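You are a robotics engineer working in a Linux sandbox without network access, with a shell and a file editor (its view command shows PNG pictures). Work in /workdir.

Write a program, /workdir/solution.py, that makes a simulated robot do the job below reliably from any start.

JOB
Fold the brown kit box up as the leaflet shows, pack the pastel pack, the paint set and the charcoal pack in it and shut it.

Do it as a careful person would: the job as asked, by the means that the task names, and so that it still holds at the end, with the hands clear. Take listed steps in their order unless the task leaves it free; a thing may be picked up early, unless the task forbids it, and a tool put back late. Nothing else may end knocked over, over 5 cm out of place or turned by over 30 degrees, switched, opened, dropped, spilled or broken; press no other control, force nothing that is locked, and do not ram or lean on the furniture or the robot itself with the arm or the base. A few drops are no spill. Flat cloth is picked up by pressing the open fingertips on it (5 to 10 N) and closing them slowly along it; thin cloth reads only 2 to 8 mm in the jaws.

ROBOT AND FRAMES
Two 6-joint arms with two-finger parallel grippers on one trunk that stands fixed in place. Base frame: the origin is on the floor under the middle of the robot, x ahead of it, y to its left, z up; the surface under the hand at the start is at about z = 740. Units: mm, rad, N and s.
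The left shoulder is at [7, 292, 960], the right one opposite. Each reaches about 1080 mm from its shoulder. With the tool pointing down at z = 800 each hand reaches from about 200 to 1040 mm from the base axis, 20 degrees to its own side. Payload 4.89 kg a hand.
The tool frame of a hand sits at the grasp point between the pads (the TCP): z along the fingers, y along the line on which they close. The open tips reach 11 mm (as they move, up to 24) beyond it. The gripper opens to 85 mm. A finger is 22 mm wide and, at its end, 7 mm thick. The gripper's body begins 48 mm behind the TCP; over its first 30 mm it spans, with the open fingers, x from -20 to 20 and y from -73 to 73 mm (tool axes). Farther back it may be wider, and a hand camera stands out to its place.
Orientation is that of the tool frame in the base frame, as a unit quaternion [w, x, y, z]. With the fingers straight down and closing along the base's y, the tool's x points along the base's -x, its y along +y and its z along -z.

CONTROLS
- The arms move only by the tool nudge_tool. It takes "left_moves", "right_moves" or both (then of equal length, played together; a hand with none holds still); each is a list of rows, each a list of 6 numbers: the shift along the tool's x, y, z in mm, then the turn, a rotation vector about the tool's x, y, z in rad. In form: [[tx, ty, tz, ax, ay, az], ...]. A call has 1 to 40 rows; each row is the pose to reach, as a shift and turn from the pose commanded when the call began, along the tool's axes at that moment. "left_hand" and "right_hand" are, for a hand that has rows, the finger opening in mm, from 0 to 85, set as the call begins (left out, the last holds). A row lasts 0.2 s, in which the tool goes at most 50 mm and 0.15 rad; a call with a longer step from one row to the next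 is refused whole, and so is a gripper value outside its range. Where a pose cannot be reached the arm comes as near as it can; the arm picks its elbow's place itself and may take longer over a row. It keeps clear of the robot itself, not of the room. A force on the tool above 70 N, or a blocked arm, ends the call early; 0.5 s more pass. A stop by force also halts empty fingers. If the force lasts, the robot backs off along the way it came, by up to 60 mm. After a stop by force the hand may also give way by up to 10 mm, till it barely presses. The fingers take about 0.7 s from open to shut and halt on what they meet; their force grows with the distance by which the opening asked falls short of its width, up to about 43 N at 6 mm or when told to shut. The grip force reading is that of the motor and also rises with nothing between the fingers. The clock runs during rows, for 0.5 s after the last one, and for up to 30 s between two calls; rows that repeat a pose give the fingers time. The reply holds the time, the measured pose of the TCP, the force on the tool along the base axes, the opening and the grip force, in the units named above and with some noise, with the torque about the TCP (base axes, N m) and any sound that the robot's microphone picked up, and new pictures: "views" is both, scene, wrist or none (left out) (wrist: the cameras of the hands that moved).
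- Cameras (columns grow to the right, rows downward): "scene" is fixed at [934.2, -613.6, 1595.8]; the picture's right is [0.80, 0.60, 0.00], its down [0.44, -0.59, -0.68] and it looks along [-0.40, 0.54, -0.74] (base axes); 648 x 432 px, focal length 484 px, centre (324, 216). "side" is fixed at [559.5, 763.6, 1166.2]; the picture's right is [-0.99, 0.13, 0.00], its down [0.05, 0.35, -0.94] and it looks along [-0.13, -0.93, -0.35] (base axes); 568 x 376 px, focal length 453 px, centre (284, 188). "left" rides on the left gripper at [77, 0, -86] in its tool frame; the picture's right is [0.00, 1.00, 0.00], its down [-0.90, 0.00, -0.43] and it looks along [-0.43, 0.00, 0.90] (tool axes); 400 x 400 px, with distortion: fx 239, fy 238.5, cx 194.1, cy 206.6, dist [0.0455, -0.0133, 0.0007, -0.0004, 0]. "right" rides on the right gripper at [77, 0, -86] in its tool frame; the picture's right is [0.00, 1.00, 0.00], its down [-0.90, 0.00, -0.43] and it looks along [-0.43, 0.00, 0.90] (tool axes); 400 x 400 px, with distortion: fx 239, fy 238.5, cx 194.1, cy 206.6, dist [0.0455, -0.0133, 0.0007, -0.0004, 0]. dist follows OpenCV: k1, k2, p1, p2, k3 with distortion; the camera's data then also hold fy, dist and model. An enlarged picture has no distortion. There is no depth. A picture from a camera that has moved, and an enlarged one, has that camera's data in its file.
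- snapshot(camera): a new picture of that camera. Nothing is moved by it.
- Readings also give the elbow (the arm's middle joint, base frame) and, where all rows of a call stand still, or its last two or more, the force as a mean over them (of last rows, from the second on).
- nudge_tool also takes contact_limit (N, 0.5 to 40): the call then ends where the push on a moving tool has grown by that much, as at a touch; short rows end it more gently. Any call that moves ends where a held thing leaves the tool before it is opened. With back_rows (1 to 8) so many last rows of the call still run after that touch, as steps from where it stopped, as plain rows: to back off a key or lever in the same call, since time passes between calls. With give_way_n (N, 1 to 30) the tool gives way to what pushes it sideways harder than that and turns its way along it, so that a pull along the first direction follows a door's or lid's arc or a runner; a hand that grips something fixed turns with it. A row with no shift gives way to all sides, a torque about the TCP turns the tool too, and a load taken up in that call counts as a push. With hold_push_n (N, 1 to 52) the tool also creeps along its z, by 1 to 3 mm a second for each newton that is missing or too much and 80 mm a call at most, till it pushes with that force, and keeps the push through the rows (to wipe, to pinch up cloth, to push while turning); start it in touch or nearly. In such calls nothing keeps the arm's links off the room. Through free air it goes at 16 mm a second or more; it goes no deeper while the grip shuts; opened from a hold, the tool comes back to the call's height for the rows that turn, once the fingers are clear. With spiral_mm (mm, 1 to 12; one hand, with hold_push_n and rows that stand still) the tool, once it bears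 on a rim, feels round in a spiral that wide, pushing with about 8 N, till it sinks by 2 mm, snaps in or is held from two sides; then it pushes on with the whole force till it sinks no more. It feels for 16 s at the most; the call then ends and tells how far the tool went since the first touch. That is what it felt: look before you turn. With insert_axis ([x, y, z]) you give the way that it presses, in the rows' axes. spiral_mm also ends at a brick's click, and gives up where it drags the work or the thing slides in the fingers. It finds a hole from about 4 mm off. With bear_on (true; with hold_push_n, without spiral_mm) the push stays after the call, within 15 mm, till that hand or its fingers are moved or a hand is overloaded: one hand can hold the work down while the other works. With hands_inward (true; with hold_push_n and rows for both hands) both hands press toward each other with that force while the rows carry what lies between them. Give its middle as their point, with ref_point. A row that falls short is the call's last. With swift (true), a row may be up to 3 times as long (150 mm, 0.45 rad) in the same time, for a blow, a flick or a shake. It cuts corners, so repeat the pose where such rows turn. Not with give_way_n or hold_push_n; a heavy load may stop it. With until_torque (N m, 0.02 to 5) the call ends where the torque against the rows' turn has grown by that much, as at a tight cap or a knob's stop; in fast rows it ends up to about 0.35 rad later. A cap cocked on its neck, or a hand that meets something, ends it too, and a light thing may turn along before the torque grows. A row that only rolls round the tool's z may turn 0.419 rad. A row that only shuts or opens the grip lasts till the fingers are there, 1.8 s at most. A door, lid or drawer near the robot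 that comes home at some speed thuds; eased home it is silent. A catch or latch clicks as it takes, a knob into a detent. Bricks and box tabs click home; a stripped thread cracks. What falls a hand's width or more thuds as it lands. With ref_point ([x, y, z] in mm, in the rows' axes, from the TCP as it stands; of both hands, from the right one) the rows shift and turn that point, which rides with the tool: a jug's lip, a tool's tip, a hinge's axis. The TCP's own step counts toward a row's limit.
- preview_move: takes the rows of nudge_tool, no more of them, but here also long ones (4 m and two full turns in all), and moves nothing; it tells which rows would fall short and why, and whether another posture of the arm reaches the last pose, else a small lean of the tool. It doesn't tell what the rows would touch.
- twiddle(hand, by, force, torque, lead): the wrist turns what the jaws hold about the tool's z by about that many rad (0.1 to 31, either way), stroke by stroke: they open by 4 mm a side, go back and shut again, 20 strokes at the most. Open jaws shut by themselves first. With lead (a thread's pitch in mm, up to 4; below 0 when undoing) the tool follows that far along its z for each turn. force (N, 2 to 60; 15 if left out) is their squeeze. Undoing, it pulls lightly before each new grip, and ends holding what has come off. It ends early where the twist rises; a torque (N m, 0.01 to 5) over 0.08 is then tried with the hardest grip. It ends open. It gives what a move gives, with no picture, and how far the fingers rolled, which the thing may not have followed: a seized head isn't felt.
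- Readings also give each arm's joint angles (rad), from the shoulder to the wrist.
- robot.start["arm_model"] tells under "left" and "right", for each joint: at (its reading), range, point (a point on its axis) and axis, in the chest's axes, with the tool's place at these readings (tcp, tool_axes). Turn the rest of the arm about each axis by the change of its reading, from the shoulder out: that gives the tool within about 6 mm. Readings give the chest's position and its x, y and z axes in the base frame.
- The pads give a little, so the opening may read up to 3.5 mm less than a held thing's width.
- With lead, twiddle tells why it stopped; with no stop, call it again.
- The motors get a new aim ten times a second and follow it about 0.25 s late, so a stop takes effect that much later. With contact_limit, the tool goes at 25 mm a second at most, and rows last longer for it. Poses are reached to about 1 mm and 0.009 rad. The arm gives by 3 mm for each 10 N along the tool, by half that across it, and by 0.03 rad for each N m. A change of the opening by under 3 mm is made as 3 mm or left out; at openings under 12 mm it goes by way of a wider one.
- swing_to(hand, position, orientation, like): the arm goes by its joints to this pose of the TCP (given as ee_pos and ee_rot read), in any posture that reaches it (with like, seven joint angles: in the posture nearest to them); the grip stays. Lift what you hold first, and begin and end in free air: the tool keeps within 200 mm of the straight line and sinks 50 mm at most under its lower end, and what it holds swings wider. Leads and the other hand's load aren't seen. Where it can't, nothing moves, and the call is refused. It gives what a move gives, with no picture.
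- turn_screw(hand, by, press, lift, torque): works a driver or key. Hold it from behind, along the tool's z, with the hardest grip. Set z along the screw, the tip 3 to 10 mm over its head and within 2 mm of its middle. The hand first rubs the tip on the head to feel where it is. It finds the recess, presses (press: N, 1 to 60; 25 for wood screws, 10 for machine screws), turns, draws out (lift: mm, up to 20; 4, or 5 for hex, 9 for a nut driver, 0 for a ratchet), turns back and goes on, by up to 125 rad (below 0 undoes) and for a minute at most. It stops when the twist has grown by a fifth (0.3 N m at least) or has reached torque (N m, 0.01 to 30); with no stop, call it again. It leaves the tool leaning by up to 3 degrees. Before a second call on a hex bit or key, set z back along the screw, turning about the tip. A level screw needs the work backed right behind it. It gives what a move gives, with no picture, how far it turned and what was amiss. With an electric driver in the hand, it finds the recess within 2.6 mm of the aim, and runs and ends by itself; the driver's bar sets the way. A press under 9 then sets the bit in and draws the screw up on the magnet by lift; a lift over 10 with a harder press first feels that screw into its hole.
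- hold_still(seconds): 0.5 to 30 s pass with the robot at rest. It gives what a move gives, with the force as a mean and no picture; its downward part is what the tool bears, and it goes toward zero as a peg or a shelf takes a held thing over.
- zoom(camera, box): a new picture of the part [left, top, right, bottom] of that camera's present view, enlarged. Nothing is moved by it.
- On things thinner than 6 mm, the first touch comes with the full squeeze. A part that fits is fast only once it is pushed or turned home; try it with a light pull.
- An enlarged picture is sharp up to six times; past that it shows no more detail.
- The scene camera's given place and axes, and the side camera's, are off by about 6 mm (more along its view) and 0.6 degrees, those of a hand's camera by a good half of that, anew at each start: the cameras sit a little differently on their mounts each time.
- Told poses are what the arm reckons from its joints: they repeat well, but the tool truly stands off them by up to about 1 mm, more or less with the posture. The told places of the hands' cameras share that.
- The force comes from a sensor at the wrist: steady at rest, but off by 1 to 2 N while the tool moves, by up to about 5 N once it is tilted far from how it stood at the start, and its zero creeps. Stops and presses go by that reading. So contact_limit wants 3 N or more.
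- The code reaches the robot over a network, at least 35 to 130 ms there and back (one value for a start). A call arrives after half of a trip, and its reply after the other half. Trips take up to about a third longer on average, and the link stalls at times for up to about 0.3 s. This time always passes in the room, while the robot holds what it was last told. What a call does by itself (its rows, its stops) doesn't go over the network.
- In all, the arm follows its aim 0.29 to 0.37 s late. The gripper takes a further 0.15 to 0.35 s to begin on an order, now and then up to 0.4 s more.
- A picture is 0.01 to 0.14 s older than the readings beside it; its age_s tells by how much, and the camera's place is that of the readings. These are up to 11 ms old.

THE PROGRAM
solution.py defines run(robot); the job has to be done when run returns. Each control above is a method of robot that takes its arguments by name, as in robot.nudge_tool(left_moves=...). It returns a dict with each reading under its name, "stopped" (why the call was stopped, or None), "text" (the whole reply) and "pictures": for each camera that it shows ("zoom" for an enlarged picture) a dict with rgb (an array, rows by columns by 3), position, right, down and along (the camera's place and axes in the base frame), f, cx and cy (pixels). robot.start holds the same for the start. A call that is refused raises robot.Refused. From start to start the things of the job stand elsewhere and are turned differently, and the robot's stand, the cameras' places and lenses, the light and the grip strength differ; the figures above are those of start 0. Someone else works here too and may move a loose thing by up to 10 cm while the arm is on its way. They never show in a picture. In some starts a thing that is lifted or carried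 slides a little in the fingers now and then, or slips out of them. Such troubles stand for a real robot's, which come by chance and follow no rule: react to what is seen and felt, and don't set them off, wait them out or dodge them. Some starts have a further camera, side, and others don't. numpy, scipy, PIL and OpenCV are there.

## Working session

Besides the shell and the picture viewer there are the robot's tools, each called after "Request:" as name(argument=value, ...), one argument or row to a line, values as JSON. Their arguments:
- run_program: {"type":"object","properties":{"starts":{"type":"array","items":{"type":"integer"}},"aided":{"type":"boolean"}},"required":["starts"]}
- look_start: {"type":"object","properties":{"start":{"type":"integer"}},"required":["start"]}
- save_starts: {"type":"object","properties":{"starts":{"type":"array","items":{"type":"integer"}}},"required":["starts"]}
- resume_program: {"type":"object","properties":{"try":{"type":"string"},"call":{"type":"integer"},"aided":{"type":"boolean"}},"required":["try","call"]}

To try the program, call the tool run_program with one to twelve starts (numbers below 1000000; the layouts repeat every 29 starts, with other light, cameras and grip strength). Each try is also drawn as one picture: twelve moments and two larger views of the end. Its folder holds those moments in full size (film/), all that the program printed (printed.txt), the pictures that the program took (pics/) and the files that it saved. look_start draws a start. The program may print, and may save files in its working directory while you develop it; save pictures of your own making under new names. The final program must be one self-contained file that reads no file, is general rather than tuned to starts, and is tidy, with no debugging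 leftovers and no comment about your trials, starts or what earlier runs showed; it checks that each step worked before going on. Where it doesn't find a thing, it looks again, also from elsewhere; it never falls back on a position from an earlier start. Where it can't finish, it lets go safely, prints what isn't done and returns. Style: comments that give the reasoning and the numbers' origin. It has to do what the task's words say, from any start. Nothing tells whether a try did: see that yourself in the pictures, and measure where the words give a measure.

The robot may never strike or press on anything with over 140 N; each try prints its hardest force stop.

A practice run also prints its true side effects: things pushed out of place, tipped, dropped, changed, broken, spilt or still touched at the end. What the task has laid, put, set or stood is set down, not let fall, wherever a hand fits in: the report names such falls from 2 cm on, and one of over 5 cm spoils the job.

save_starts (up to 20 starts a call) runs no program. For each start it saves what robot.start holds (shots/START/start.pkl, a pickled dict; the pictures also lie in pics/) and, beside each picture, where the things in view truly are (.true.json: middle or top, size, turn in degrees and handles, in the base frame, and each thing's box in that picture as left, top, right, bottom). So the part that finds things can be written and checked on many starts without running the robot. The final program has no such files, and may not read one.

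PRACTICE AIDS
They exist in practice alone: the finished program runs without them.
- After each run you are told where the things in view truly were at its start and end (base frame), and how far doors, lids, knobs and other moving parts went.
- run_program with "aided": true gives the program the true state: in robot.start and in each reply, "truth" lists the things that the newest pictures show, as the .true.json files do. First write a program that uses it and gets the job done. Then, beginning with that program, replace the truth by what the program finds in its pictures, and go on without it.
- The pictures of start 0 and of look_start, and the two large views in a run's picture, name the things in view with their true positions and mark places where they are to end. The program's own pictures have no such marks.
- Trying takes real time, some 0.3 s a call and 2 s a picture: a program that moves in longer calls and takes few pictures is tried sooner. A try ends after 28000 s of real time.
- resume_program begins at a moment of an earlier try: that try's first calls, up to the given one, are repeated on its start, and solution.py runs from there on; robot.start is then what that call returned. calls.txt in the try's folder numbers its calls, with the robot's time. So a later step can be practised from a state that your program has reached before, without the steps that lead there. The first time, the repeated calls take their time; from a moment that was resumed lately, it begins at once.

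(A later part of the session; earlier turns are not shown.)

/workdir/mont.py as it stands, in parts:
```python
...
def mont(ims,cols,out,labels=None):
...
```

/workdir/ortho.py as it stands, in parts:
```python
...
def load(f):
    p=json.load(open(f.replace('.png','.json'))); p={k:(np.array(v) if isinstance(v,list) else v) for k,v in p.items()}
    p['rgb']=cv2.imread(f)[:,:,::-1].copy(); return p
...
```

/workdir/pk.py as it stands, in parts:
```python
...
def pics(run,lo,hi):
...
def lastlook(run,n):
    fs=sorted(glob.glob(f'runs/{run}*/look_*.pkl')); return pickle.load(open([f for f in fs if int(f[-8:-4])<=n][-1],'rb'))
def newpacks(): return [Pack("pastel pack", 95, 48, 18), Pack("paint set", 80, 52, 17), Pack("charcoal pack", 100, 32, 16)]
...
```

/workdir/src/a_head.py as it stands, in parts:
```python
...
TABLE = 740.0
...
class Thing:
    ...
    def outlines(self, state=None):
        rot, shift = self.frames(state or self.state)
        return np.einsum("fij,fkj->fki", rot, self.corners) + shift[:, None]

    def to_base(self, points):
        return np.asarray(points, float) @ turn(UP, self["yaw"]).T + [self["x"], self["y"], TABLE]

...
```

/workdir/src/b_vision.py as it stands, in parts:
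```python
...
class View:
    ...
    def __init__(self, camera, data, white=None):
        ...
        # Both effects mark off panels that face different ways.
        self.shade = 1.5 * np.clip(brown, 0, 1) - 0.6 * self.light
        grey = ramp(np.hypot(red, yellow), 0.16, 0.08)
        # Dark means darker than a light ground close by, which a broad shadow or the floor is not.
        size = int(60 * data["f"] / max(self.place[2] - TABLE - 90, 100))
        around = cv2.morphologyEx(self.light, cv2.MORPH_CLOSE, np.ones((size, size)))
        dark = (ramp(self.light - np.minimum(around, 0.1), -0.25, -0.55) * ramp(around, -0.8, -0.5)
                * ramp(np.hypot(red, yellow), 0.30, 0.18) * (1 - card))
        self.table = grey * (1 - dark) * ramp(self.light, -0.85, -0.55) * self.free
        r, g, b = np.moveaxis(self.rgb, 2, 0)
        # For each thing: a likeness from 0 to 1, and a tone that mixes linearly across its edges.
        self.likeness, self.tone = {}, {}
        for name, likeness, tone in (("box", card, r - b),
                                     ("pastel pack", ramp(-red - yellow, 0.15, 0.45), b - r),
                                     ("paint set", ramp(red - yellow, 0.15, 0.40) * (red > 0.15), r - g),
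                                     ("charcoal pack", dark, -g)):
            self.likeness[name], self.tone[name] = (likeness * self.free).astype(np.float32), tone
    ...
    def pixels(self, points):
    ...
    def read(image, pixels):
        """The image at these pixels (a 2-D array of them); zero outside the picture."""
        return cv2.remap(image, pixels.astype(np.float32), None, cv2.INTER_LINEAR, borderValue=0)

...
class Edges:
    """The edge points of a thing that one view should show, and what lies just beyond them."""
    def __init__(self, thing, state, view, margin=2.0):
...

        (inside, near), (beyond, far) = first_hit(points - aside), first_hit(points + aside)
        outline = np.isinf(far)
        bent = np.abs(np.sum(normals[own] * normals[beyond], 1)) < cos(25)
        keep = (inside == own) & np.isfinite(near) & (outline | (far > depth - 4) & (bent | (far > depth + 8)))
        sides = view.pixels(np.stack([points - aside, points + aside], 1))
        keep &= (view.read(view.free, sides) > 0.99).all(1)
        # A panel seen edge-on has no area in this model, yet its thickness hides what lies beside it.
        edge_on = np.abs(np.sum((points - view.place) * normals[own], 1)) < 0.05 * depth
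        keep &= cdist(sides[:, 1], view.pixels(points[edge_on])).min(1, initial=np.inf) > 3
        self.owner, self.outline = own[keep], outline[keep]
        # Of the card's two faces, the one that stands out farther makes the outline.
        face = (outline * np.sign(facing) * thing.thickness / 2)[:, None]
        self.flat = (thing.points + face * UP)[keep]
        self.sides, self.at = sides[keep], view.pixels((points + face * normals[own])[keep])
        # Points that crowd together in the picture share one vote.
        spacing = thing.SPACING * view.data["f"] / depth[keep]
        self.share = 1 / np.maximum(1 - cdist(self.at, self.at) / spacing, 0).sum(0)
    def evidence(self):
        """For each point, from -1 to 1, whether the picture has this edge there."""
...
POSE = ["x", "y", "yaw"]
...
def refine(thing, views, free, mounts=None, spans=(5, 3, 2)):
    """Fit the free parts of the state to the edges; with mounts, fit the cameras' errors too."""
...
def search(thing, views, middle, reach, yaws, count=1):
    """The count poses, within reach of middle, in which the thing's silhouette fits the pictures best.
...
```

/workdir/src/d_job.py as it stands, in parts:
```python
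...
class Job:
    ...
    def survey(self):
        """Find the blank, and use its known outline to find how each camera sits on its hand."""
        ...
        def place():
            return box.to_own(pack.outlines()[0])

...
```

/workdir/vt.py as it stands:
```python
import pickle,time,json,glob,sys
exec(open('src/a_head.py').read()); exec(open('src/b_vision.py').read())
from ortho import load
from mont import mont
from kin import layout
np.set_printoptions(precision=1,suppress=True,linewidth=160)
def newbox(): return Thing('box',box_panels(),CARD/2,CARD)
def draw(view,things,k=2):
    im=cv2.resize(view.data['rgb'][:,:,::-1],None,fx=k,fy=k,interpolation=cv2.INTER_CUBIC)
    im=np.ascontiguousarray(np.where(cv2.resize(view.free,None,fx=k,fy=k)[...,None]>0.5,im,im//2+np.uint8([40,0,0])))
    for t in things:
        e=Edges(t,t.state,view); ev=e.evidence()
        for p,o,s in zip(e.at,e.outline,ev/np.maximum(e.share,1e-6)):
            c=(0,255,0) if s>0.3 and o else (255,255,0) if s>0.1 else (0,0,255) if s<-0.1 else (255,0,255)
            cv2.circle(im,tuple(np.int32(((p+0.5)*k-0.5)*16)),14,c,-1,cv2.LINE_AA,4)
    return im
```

```bash
cd /workdir && cat src/e_run.py src/z_dev.py pk.py lk.py lg.sh; ls runs | tail -20
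```

```text
def run(robot):
    job = Job(robot)
    steps = job.steps()
    try:
        while steps:
            _, step, arguments = steps[0]
            step(*arguments)
            steps.pop(0)
        print("The box is folded, packed and shut.")
    except (Unfinished, Setback, robot.Refused) as trouble:
        print(f"Stopped: {trouble}. Not done: {', '.join(what for what, *_ in steps)}.")
    try:
        job.hands_off()
    except (Setback, robot.Refused) as trouble:
        print(f"The hands are not clear: {trouble}.")
import pickle, base64, traceback, time as _time, sys
np.set_printoptions(precision=1, suppress=True, linewidth=200)
class Spy:
    def __init__(s, robot, n0=0):
        s.r = robot; s.start = robot.start; s.Refused = robot.Refused; s.n = n0; s.f = open('log.txt', 'w'); s.T = {}; s.t = 0; s.job = None; s.last = robot.start
        s.note(robot.start)
    def log(s, *a): print(*a, file=s.f, flush=True)
    def note(s, o):
        T = o.get('truth')
        if T:
            for t in (T['things'] if isinstance(T, dict) else T): s.T[t['name']] = t
    def __getattr__(s, name):
        fn = getattr(s.r, name)
        def call(**kw):
            s.n += 1
            fr = sys._getframe(1); who = []
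            while fr and len(who) < 4:
                if fr.f_code.co_name not in ('<lambda>', 'call', 'run', 'achieve', 'w'): who.append(fr.f_code.co_name + (':%d' % fr.f_lineno if len(who) else ''))
                fr = fr.f_back
            try: o = fn(**kw)
            except s.Refused as e:
                s.log(f'#{s.n} REFUSED', name, e, who); raise
            s.note(o); s.t = o.get('time', s.t)
            h = 'left' if 'left_moves' in kw or kw.get('hand') == 'left' else 'right'
            if name == 'preview_move':
                if 'fall short' in o['text']: s.log(f'#{s.n} preview {h}', '<'.join(who[1:]), o['text'][:260].replace('\n', ' '))
            elif name in ('nudge_tool', 'hold_still', 'swing_to'):
                s.last = o
                p = np.array(o[h + '_ee_pos']); heard = o['text'][o['text'].find('heard'):][:40].split('\n')[0] if 'heard' in o['text'] else ''
                try:
                    w, x, y, z = o[h + '_ee_rot']; R = Rotation.from_quat([x, y, z, w]).as_matrix(); g = o[h + '_finger_gap']
                    p = s.job.box.to_own(p + R[:, 2] * tip_length(g)); Y = turn(UP, s.job.box['yaw'])
                except Exception: Y = np.eye(3)
                s.log(f"  #{s.n} t{s.t:.0f} {h[0]} {'<'.join(who[1:])} tip{p} F{(np.array(o[h + '_wrist_force']) @ Y)} g{o[h + '_finger_gap']:.1f}", ('STOP ' + o['stopped'][8:90]) if o['stopped'] else '', heard, s.changes())
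            return o
        return call
    def changes(s):
        out = []; old = s.__dict__.setdefault('old', {})
        for k, t in s.T.items():
            v = np.array([t['now']]) if 'now' in t else np.r_[t.get('centre', [0, 0, 0]), t.get('yaw', 0), t.get('tilt', 0) or 0]
            if k not in old or np.abs(v - old[k]).max() > 0.9:
                if k in old: out.append(k.replace('brown kit box ', '').replace('brown kit ', '') + '=' + ','.join(f'{x:.0f}' for x in v))
                old[k] = v
        return '| ' + ' '.join(out) if out else ''
    def compare(s, tag):
        j = s.job; b = j.box; out = []
        t = s.T.get('brown kit box')
        if t: out.append(f"dpos {np.array([b['x'], b['y']]) - t['centre'][:2]} dyaw {wrap(b['yaw'] - t['yaw'] - 90):.1f}" + (f" tilt {t['tilt']}" if t.get('tilt') else ''))
        names = {'front': 'front wall', 'top': 'wall top', 'inner': 'inner wall', 'back': 'back wall', 'flap': 'lid flap', 'left wing': 'left lid wing', 'right wing': 'right lid wing'}
        for k in list(b.panels)[1:]:
            t = s.T.get('brown kit box ' + names.get(k, k)); now = t['now'] if t else None
            if abs(b[k]) > 1 or (now is not None and abs(now) > 1.5):
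                out.append(''.join(w[0] if w in ('left', 'right') or (w in ('front', 'back') and ' ' in k) else w[:4] for w in k.split()) + f"={b[k]:.0f}" + (f"/{now:.0f}" if now is not None else ''))
        for p in j.packs:
            t = s.T.get(p.name)
            if t:
                d = np.array([p['x'], p['y']]) - t['centre'][:2]; a = wrap(p['yaw'] - t['yaw'], 180)
                if np.abs(d).max() > 1.5 or abs(a) > 2 or t.get('tilt') or tag.startswith('survey'): out.append(f"{p.name[:5]} d{d} {a:.0f}" + (f" tilt {t['tilt']}" if t.get('tilt') else ''))
        s.log(f'LOOK #{s.n} t{s.t:.0f} {tag} box({b["x"]:.0f},{b["y"]:.0f},{b["yaw"]:.0f})', *out)

def state_of(j):
    return dict(box=dict(j.box.state), packs=[dict(p.state) for p in j.packs], loose=[j.packs.index(p) for p in j.loose], aims={h: a.aim for h, a in j.arms.items()},
                plain={k: v for k, v in j.__dict__.items() if k not in ('robot', 'arms', 'box', 'packs', 'loose', 'overviews', 'carrying')})
def restore(j, S):
    j.box.state.update(S['box']); j.loose = [j.packs[i] for i in S['loose']]; j.__dict__.update(S['plain'])
    for p, st in zip(j.packs, S['packs']): p.state.update(st)
    for h, a in j.arms.items(): a.aim = S['aims'][h]
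    j.overviews = []

def run(robot):
    S = pickle.loads(base64.b64decode(RESUME)) if RESUME else None
    spy = Spy(robot, S['n'] if S else 0); job = spy.job = Job(spy)
    if S: restore(job, S)
    def wrapm(name):
        fn = getattr(Job, name)
        def w(self, *a, **k):
            pre = dict(self.box.state); t0 = _time.process_time(); ok = 'FAIL'
            try:
                r = fn(self, *a, **k); ok = ''; return r
            finally:
                ag = ''
                if name == 'read_box':
                    ag = f'ag {agreement(self.box, a[0]):.2f}'
                    pickle.dump(dict(pre=pre, post=dict(self.box.state), views=[(v.camera, v.data, v.white) for v in a[0]], args=a[1:], kw=k, mounts=self.mounts, T=dict(spy.T), packs=[dict(p.state) for p in self.packs]), open(f'look_{spy.n:04d}.pkl', 'wb'))
                if name == 'check_grip': ag = f'offset {self.grasp_offset:.1f}'
                if name == 'survey':
                    ag = str({h: m for h, m in self.mounts.items()})
                    pickle.dump(dict(post=dict(self.box.state), views=[(v.camera, v.data, v.white) for v in self.overviews], mounts=self.mounts, T=dict(spy.T), packs=[dict(p.state) for p in self.packs]), open(f'survey.pkl', 'wb'))
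                spy.compare(f'{name} {ok} {ag} cpu{_time.process_time() - t0:.1f}')
        setattr(Job, name, w)
    for name in ('read_box', 'survey', 'find_pack', 'check_grip'): wrapm(name)
    if FINE:
        whole = Arm.move
        def fine(self, poses, *a, **k):
            if sys._getframe(1).f_code.co_name in ('travel', 'grip', 'hold', 'unwind'): return whole(self, poses, *a, **k)
            return any(whole(self, [p], *a, **k) for p in poses)
        Arm.move = fine
    init = Setback.__init__
    def loud(self, *a): init(self, *a); spy.log(f'SETBACK #{spy.n} t{spy.t:.0f}', *a)
    Setback.__init__ = loud
    steps = list(enumerate(job.steps()))[S['step'] if S else 0:]
    if 'experiment' in globals(): steps = [(0, ('experiment', experiment, (job, spy)))]
    try:
        for i, (what, step, arguments) in steps:
            if i > LAST: break
            spy.log(f'STEP {i} #{spy.n} t{spy.t:.0f} {what}')
            pickle.dump({**state_of(job), 'n': spy.n, 'step': i}, open(f'ck_{i}.pkl', 'wb'))
            step(*arguments)
        print('done', spy.n, spy.t); spy.log('DONE', spy.n, spy.t)
    except Exception as e:
        print('FAILED', what, repr(e)); spy.log('FAILED', what, traceback.format_exc())
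    try:
        if LAST > 20: job.hands_off()
        o = spy.snapshot(camera='scene'); spy.compare('end')
    except Exception as e: spy.log('END FAILED', traceback.format_exc())
# pictures of a run between two call numbers
from vt import *
import re
def pics(run,lo,hi):
    d=glob.glob(f'runs/{run}*')[0]; S=pickle.load(open(d+'/survey.pkl','rb')); W={c:w for c,_,w in S['views']}
    snaps=[int(l.split()[0]) for l in open(d+'/calls.txt') if 'snapshot' in l]
    fs=sorted(glob.glob(d+'/pics/*.png'),key=lambda f:int(f.split('/')[-1].split('_')[0])); fs=[f for f in fs if not f.split('/')[-1].startswith('000')]
    fs=fs[len(fs)-len(snaps):]; out=[]
    for n,f in zip(snaps,fs):
        c=f.split('_')[-1][:-4]
        if lo<=n<=hi and c in W: v=View(c,load(f),W[c]); v.mount(S['mounts'][c]); out.append((n,v))
    return out
def lastlook(run,n):
    fs=sorted(glob.glob(f'runs/{run}*/look_*.pkl')); return pickle.load(open([f for f in fs if int(f[-8:-4])<=n][-1],'rb'))
def newpacks(): return [Pack("pastel pack", 95, 48, 18), Pack("paint set", 80, 52, 17), Pack("charcoal pack", 100, 32, 16)]
if __name__=='__main__':
    ims=[];lab=[]
    for a in sys.argv[1:]:
        run,lo,hi,k=a.split(':'); p=newpacks()[int(k)]; t=lastlook(run,int(lo))['T'][p.name]
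        for n,v in pics(run,int(lo),int(hi)):
            p.state.update(x=t['centre'][0],y=t['centre'][1],yaw=t['yaw']); refine(p,[v],POSE,spans=(8,4,2)); ag=agreement(p,[v])
            c=np.clip(v.pixels(p.to_base((0,0,10))),80,320).astype(int)*2; sl=np.s_[c[1]-120:c[1]+120,c[0]-160:c[0]+160]
            ims+=[draw(v,[p])[sl],cv2.resize(np.uint8(255*np.dstack([v.table,v.likeness['box'],v.likeness[p.name]])),None,fx=2,fy=2)[sl]]; lab+=[f'{n} {ag:.2f}',f"{p['x']-t['centre'][0]:.1f} {p['y']-t['centre'][1]:.1f}"]
    mont(ims,4,'v/a.png',lab)
# python3 lk.py RUN:LOOK... : draw the fit of saved looks (T=1: also the truth)
from vt import *
import os
def getlook(run,n):
    L=pickle.load(open(glob.glob(f'runs/{run}*/look_{int(n):04d}.pkl')[0],'rb')); views=[]
    for c,d,w in L['views']: v=View(c,d,w); v.mount(L['mounts'][c]); views.append(v)
    b=newbox(); b.state.update(L['post']); return L,views,b
NAMES={'front': 'front wall', 'top': 'wall top', 'inner': 'inner wall', 'back': 'back wall', 'flap': 'lid flap', 'left wing': 'left lid wing', 'right wing': 'right lid wing'}
def truth(L):
    b=newbox(); b.state.update(L['post'])
    for k in list(b.panels)[1:]:
        t=L['T'].get('brown kit box '+NAMES.get(k,k))
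        if t: b.state[k]=t['now']
    return b
if __name__=='__main__':
    ims=[]
    for a in sys.argv[1:]:
        L,views,b=getlook(*a.split(':'))
        for v in views:
            ims+=[draw(v,[b])[:480]]
            if os.environ.get('T'): ims+=[draw(v,[truth(L)])[:480]]
            if os.environ.get('M'): ims+=[cv2.resize(np.uint8(255*np.dstack([v.table,v.likeness['box'],v.likeness['charcoal pack']])),None,fx=2,fy=2)[:480]]
    mont(ims,2,'v/a.png')
# condensed log of a run: sh lg.sh RUNDIR-PREFIX [width]
grep -v '^  #' runs/$1*/log.txt | awk '/preview/{if(p++>1)next} !/preview/{p=0} {print}' | sed -E 's/(fron=90\/(90|89) )?top=88\/[0-9]+ inne=92\/[0-9]+ //; s/[lr]side=90[^ ]* //g; s/[lr]fear=90[^ ]* //g; s/read_box +//; s/cpu[0-9.]+ //; s/\[ +/[/g; s/  +/ /g' | awk '/^STEP [6-9]|^STEP 10/{late=1} late{gsub(/[lr]bear=[^ ]* /,"")} /^STEP 9/{l2=1} l2{gsub(/[lr]wing=[^ ]* /,"")} {print}' | cut -c1-${2:-230}
027_start2
028_start2
029_start2
030_start2
031_start2
032_start2
033_start2
034_start2
035_start2
036_start25
037_start25
038_start2
039_start2
040_start2
041_start2
042_start2
043_start0
043_start12
043_start18
043_start25
```

```bash
cd /workdir && cat vt.py t1.py t4.py | head -120; export OMP_NUM_THREADS=1; python3 pk.py 043_start0:516:537:2 043_start12:525:546:2
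```

```text
import pickle,time,json,glob,sys
exec(open('src/a_head.py').read()); exec(open('src/b_vision.py').read())
from ortho import load
from mont import mont
from kin import layout
np.set_printoptions(precision=1,suppress=True,linewidth=160)
def newbox(): return Thing('box',box_panels(),CARD/2,CARD)
def draw(view,things,k=2):
    im=cv2.resize(view.data['rgb'][:,:,::-1],None,fx=k,fy=k,interpolation=cv2.INTER_CUBIC)
    im=np.ascontiguousarray(np.where(cv2.resize(view.free,None,fx=k,fy=k)[...,None]>0.5,im,im//2+np.uint8([40,0,0])))
    for t in things:
        e=Edges(t,t.state,view); ev=e.evidence()
        for p,o,s in zip(e.at,e.outline,ev/np.maximum(e.share,1e-6)):
            c=(0,255,0) if s>0.3 and o else (255,255,0) if s>0.1 else (0,0,255) if s<-0.1 else (255,0,255)
            cv2.circle(im,tuple(np.int32(((p+0.5)*k-0.5)*16)),14,c,-1,cv2.LINE_AA,4)
    return im
from vt import *
for n in range(29):
    S=pickle.load(open(f'shots/{n}/start.pkl','rb')); T=layout(n); t=T['brown kit box']; out=[]
    for drop in ((),('side',)):
        if drop and 'side' not in S['pictures']: continue
        b=newbox(); views=[View(k,d) for k,d in S['pictures'].items() if k not in drop]
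        sc=search(b,views,(480,0),300,np.arange(-180,180,5.0))
        out.append(f"{sc:.2f} {np.array([b['x'],b['y']])-t['centre'][:2]} {wrap(b['yaw']-t['yaw']-90):.0f}")
    print(n,*out,sep=' | ')
from vt import *
import os
fs=sorted(glob.glob('runs/034_start2/pics/*.png'))[4:14]
W={};views=[]
for f in fs:
    c='left' if 'left' in f else 'right'; v=View(c,load(f),W.get(c)); W[c]=v.white; views.append(v)
b=newbox(); b.state.update(x=428,y=-120,yaw=20); m={h:np.zeros(6) for h in HANDS}
b.state.update(*search(b,views,(b['x'],b['y']),130,b['yaw']+np.arange(-30,31,2.))); print(b['x'],b['y'],b['yaw'])
refine(b,views,POSE,spans=(10,6));print(b['x'],b['y'],b['yaw']);refine(b,views,POSE,m);print(b['x'],b['y'],b['yaw'],m)
print([round(agreement(b,[v]),2) for v in views])
P=[Pack("pastel pack", 95, 48, 18), Pack("paint set", 80, 52, 17), Pack("charcoal pack", 100, 32, 16)]; T=layout(2)
for p in P:
  for g in search(p,views,(b['x'],b['y']),450,np.arange(0,180,10.),4)[::-1]:
    p.state.update(g); refine(p,views,POSE,spans=(8,4,2)); print(p.name,np.array([p['x'],p['y'],p['yaw']]),T[p.name]['centre'],T[p.name]['yaw']%180,[round(agreement(p,[v]),2) for v in views])
p=P[2]; v=views[5]
def crop(v,p,k=8):
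    c=v.pixels(p.to_base([0,0,16])).astype(int); im=draw(v,[p],k); return im[max(c[1]-30,0)*k:(c[1]+30)*k,(c[0]-45)*k:(c[0]+45)*k]
a=crop(v,p); p.state.update(x=499,y=-355,yaw=8); c=crop(v,p); refine(p,views,POSE,spans=(8,4,2)); print(p.state,agreement(p,[v]))
mont([a,c],2,'v/a.png')
c=v.pixels(p.to_base([20,0,16])).astype(int); print((100*v.light[c[1]-22:c[1]+18,c[0]]).round())
```

View /workdir/v/a.png

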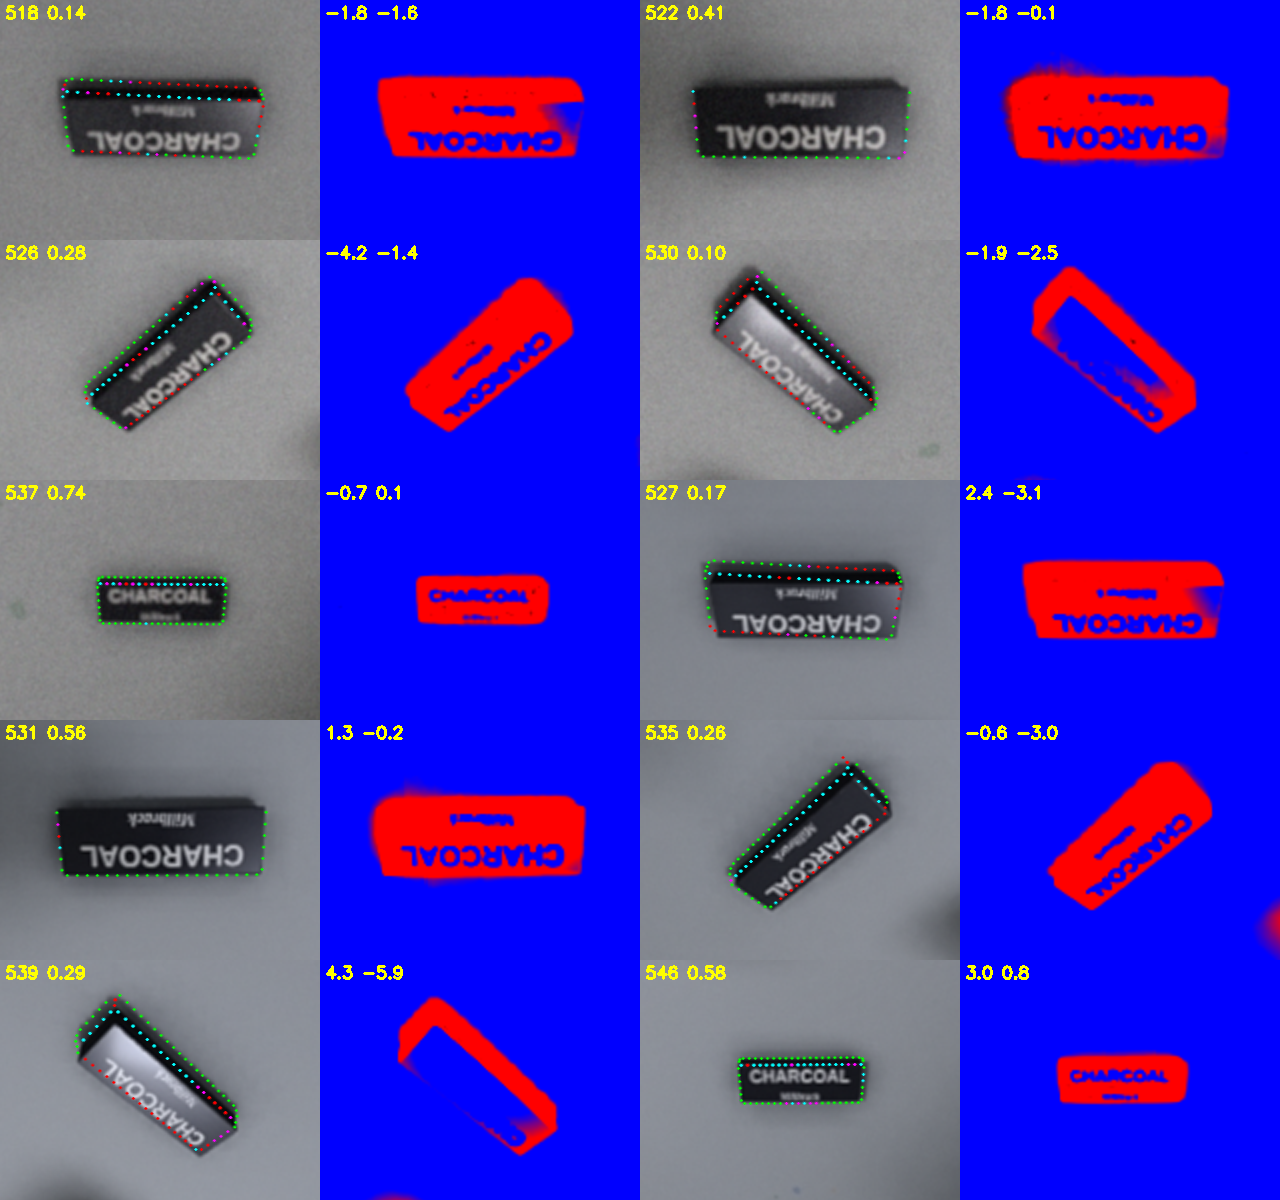

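```bash
cd /workdir && cat > pe.py <<'EOF'
# true and false scores of the packs over all pictures of runs
from pk import *
import os
M=float(os.environ.get('MG',2))
def ag(p,v):
    e=Edges(p,p.state,v,M); return float(e.evidence()[e.outline].sum()/(e.share[e.outline].sum()+10))
def truth_at(run,n):
    # latest truth from the log-derived looks
    return lastlook(run,n)['T']
rows=[]
for run in sys.argv[1:]:
    d=glob.glob(f'runs/{run}*')[0]; looks=sorted(int(f[-8:-4]) for f in glob.glob(d+'/look_*.pkl'))
    S=pickle.load(open(d+'/survey.pkl','rb'))
    for n,v in pics(run,0,9999):
        prev=[k for k in looks if k<=n]; nxt=[k for k in looks if k>=n]
        T0=lastlook(run,n)['T'] if prev else S['T']; T1=lastlook(run,nxt[0])['T'] if nxt else T0
        for k,p in enumerate(newpacks()):
            if k!=2 and not os.environ.get('ALL'): continue
            cands=[T[p.name] for T in (T0,T1)]
            best=None
            for t in cands:
                p.state.update(x=t['centre'][0],y=t['centre'][1],yaw=t['yaw'])
                px=v.pixels(p.outlines()[0])
                if v.read(v.free,px[None]).min()<0.99: continue
                refine(p,[v],POSE,spans=(8,4,2)); r=(ag(p,v),np.hypot(p['x']-t['centre'][0],p['y']-t['centre'][1]),np.linalg.norm(v.place-p.to_base((0,0,0))))
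                if best is None or r>best: best=r
            c=v.place+v.axes[2]*0; mid=(v.place+ (v.axes[2]-0.35*v.axes[1])*(TABLE-v.place[2])/(v.axes[2]-0.35*v.axes[1])[2])[:2]
            fp=(-1,0,0)
            for g in search(p,[v],mid,220,np.arange(0,180,10.),4):
                p.state.update(g); refine(p,[v],POSE,spans=(8,4,2))
                if min(np.hypot(p['x']-t['centre'][0],p['y']-t['centre'][1]) for t in cands)>25: fp=max(fp,(ag(p,v),p['x'],p['y']))
            rows.append((run,n,k,best,fp))
pickle.dump(rows,open(f'v/pe_{os.environ.get("TAG","a")}.pkl','wb'))
for k in sorted({r[2] for r in rows}):
    tr=np.array([r[3][0] for r in rows if r[2]==k and r[3]]); fp=np.array([r[4][0] for r in rows if r[2]==k])
    print(k,'true n',len(tr),np.percentile(tr,[10,25,50,75,90]).round(2).tolist(),'>.45',(tr>.45).mean().round(2),'>.55',(tr>.55).mean().round(2),'false',np.sort(fp)[-8:].round(2).tolist())
EOF
python3 - <<'EOF'
s=open('/workdir/src/b_vision.py').read()
s=s.replace("""        edge_on = np.abs(np.sum((points - view.place) * normals[own], 1)) < 0.05 * depth
""","""        edge_on = (np.abs(np.sum((points - view.place) * normals[own], 1)) < 0.05 * depth) & (thing.thickness > 0)
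""")
open('/workdir/src/b_vision.py','w').write(s)
EOF
export OMP_NUM_THREADS=1; time (TAG=a python3 pe.py 043_start0 043_start12 043_start18 043_start25 &  TAG=b MG=4 python3 pe.py 043_start0 043_start12 043_start18 043_start25; wait)
```

```text
2 true n 73 [0.0, 0.1, 0.33, 0.47, 0.56] >.45 0.27 >.55 0.12 false [0.51, 0.51, 0.52, 0.53, 0.55, 0.55, 0.59, 0.64]
2 true n 73 [0.0, 0.14, 0.26, 0.51, 0.63] >.45 0.29 >.55 0.19 false [0.44, 0.45, 0.45, 0.46, 0.48, 0.53, 0.53, 0.58]
real	0m37.296s
user	1m10.610s
sys	0m2.591s
```

```bash
cd /workdir && cat > pv.py <<'EOF'
from pk import *
rows=pickle.load(open(f'v/pe_{sys.argv[1]}.pkl','rb')); mode=sys.argv[2]; K=int(sys.argv[3]) if len(sys.argv)>3 else 2
rows=[r for r in rows if r[2]==K]
ims=[];lab=[]
sel=sorted(rows,key=lambda r:-r[4][0])[:12] if mode=='f' else sorted([r for r in rows if r[3]],key=lambda r:r[3][0])[int(sys.argv[4]):][:12]
for run,n,k,best,fp in sel:
    v=pics(run,n,n)[0][1]; p=newpacks()[k]
    if mode=='f': p.state.update(*search(p,[v],fp[1:],6,np.arange(0,180,10.)))
    else:
        try: t=lastlook(run,n)['T'][p.name]
        except: t=pickle.load(open(glob.glob(f'runs/{run}*')[0]+'/survey.pkl','rb'))['T'][p.name]
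        p.state.update(x=t['centre'][0],y=t['centre'][1],yaw=t['yaw'])
    refine(p,[v],POSE,spans=(8,4,2))
    c=np.clip(v.pixels(p.to_base((0,0,10))),80,320).astype(int)*2; sl=np.s_[c[1]-100:c[1]+100,c[0]-110:c[0]+110]
    ims+=[draw(v,[p])[sl],cv2.resize(np.uint8(255*np.dstack([v.table,v.likeness['box'],v.likeness[p.name]])),None,fx=2,fy=2)[sl]]; lab+=[f'{run[-2:]} {n} {(fp if mode=="f" else best)[0]:.2f}','']
mont(ims,6,'v/a.png',lab)
EOF
export OMP_NUM_THREADS=1; python3 pv.py a f
```

```text
(no output)
```

View /workdir/v/a.png

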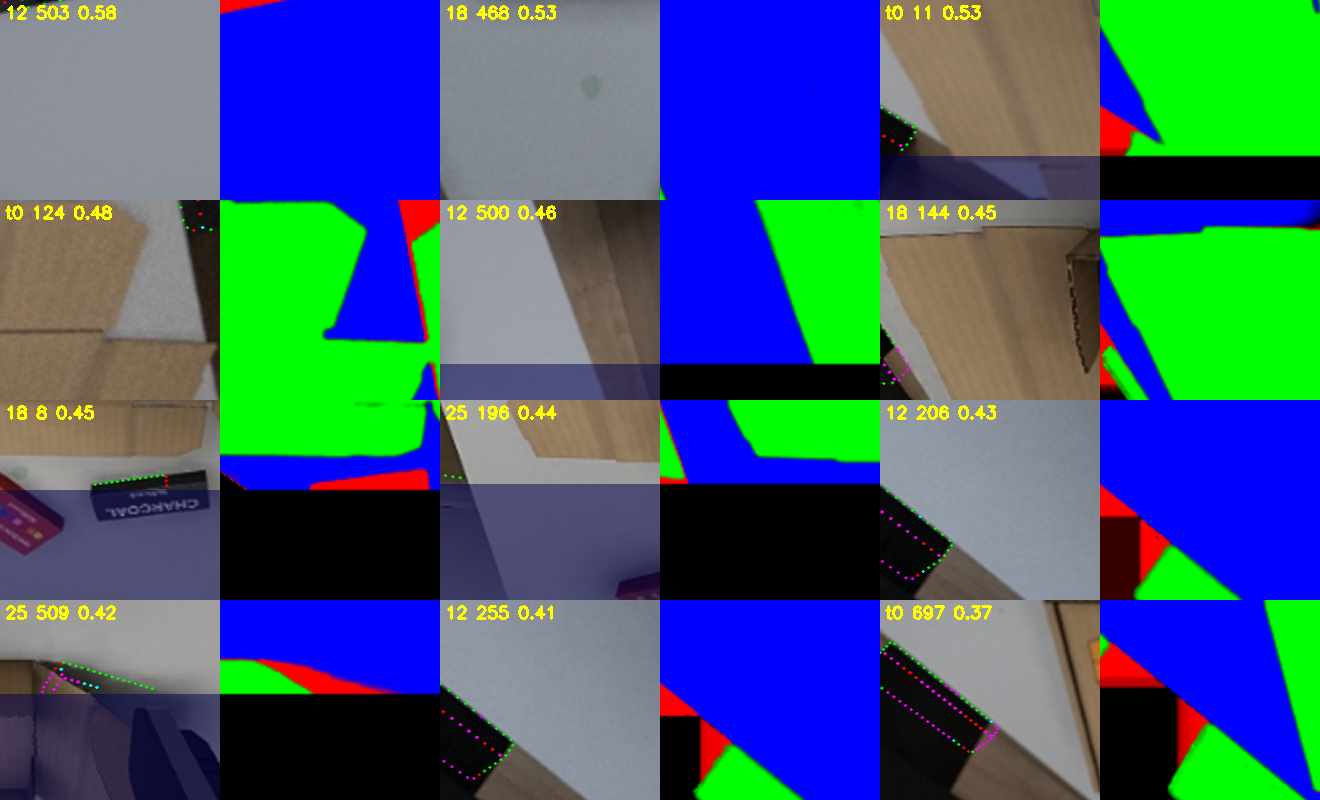

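```bash
cd /workdir && python3 - <<'EOF'
s=open('src/b_vision.py').read()
s=s.replace("""        self.table = grey * (1 - dark) * ramp""","""        # A pack's white lettering, 9 mm high, belongs to it.
        dark = cv2.morphologyEx(dark, cv2.MORPH_CLOSE, cv2.getStructuringElement(cv2.MORPH_ELLIPSE, (size // 14 * 2 + 1,) * 2))
        self.table = grey * (1 - dark) * ramp""")
open('src/b_vision.py','w').write(s)
s=open('pe.py').read()
s=s.replace("""return float(e.evidence()[e.outline].sum()/(e.share[e.outline].sum()+10))""","""top=p.to_base([[(a * p.length, b * p.width, p.level) for a in (-0.4, -0.2, 0, 0.2, 0.4)] for b in (-0.3, 0, 0.3)]); px=v.pixels(top)
    fill=v.read(v.free,px).mean() if os.environ.get('F')=='1' else 1
    return float(e.evidence()[e.outline].sum()/(e.share[e.outline].sum()+10))*fill*(p['x']>250)""")
open('pe.py','w').write(s)
EOF
export OMP_NUM_THREADS=1; R="043_start0 043_start12 043_start18 043_start25"; (F=1 TAG=a python3 pe.py $R > v/1.txt &  F=1 TAG=b MG=3.5 python3 pe.py $R > v/2.txt; wait); cat v/1.txt v/2.txt; python3 pv.py b t 2 12
```

```text
2 true n 73 [0.0, 0.19, 0.34, 0.55, 0.7] >.45 0.33 >.55 0.25 false [0.33000001311302185, 0.3400000035762787, 0.3400000035762787, 0.3400000035762787, 0.3499999940395355, 0.36000001430511475, 0.36000001430511475, 0.3799999952316284]
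2 true n 73 [-0.0, 0.24, 0.48, 0.69, 0.79] >.45 0.55 >.55 0.42 false [0.3499999940395355, 0.3499999940395355, 0.36000001430511475, 0.3799999952316284, 0.3799999952316284, 0.38999998569488525, 0.41999998688697815, 0.4300000071525574]
```

View /workdir/v/a.png

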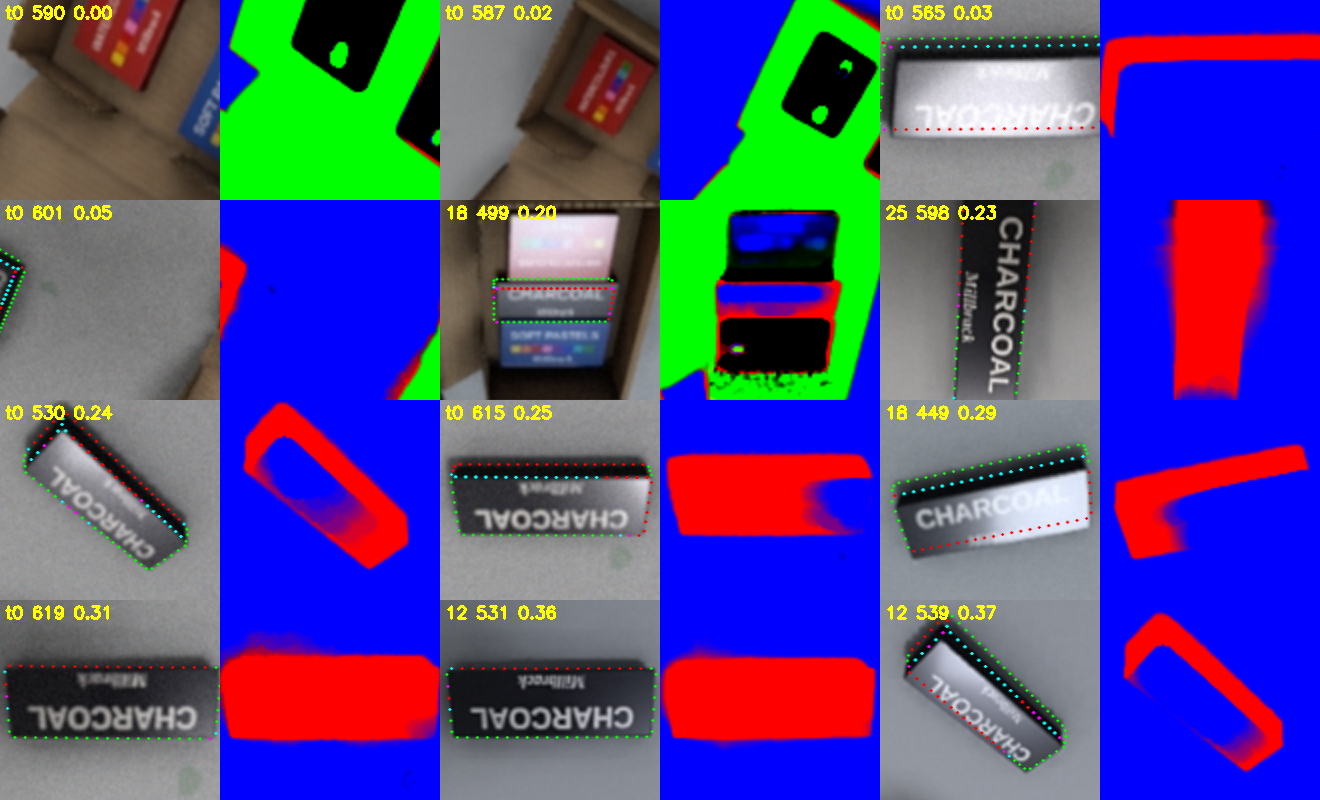

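```bash
cd /workdir && sed -i 's/e=Edges(p,p.state,v,M);/e=Edges(p,p.state,v,M*v.data["f"]\/np.linalg.norm(v.place-p.to_base((0,0,0))));/' pe.py && sed -i "s/np.sort(fp)\[-8:\].round(2)/np.sort(fp)[-8:].astype(float).round(2)/" pe.py && export OMP_NUM_THREADS=1; R="043_start0 043_start12 043_start18 043_start25"; (ALL=1 F=1 TAG=a MG=5.5 python3 pe.py $R > v/1.txt &  ALL=1 F=1 TAG=b MG=7.5 python3 pe.py $R > v/2.txt; wait); cat v/1.txt v/2.txt; python3 pv.py b f 2
```

```text
0 true n 66 [-0.02, 0.51, 0.78, 0.83, 0.84] >.45 0.76 >.55 0.74 false [0.29, 0.29, 0.29, 0.3, 0.3, 0.33, 0.33, 0.33]
1 true n 52 [0.0, 0.29, 0.67, 0.81, 0.83] >.45 0.69 >.55 0.69 false [0.21, 0.22, 0.24, 0.25, 0.25, 0.27, 0.28, 0.29]
2 true n 73 [-0.0, 0.33, 0.5, 0.72, 0.78] >.45 0.55 >.55 0.47 false [0.35, 0.35, 0.35, 0.37, 0.37, 0.38, 0.38, 0.39]
0 true n 66 [-0.03, 0.54, 0.76, 0.8, 0.82] >.45 0.76 >.55 0.74 false [0.29, 0.29, 0.29, 0.29, 0.3, 0.31, 0.33, 0.34]
1 true n 52 [0.0, 0.27, 0.68, 0.79, 0.8] >.45 0.67 >.55 0.63 false [0.22, 0.23, 0.24, 0.24, 0.27, 0.27, 0.28, 0.3]
2 true n 73 [-0.01, 0.02, 0.54, 0.74, 0.8] >.45 0.58 >.55 0.47 false [0.4, 0.41, 0.41, 0.41, 0.42, 0.42, 0.44, 0.48]
```

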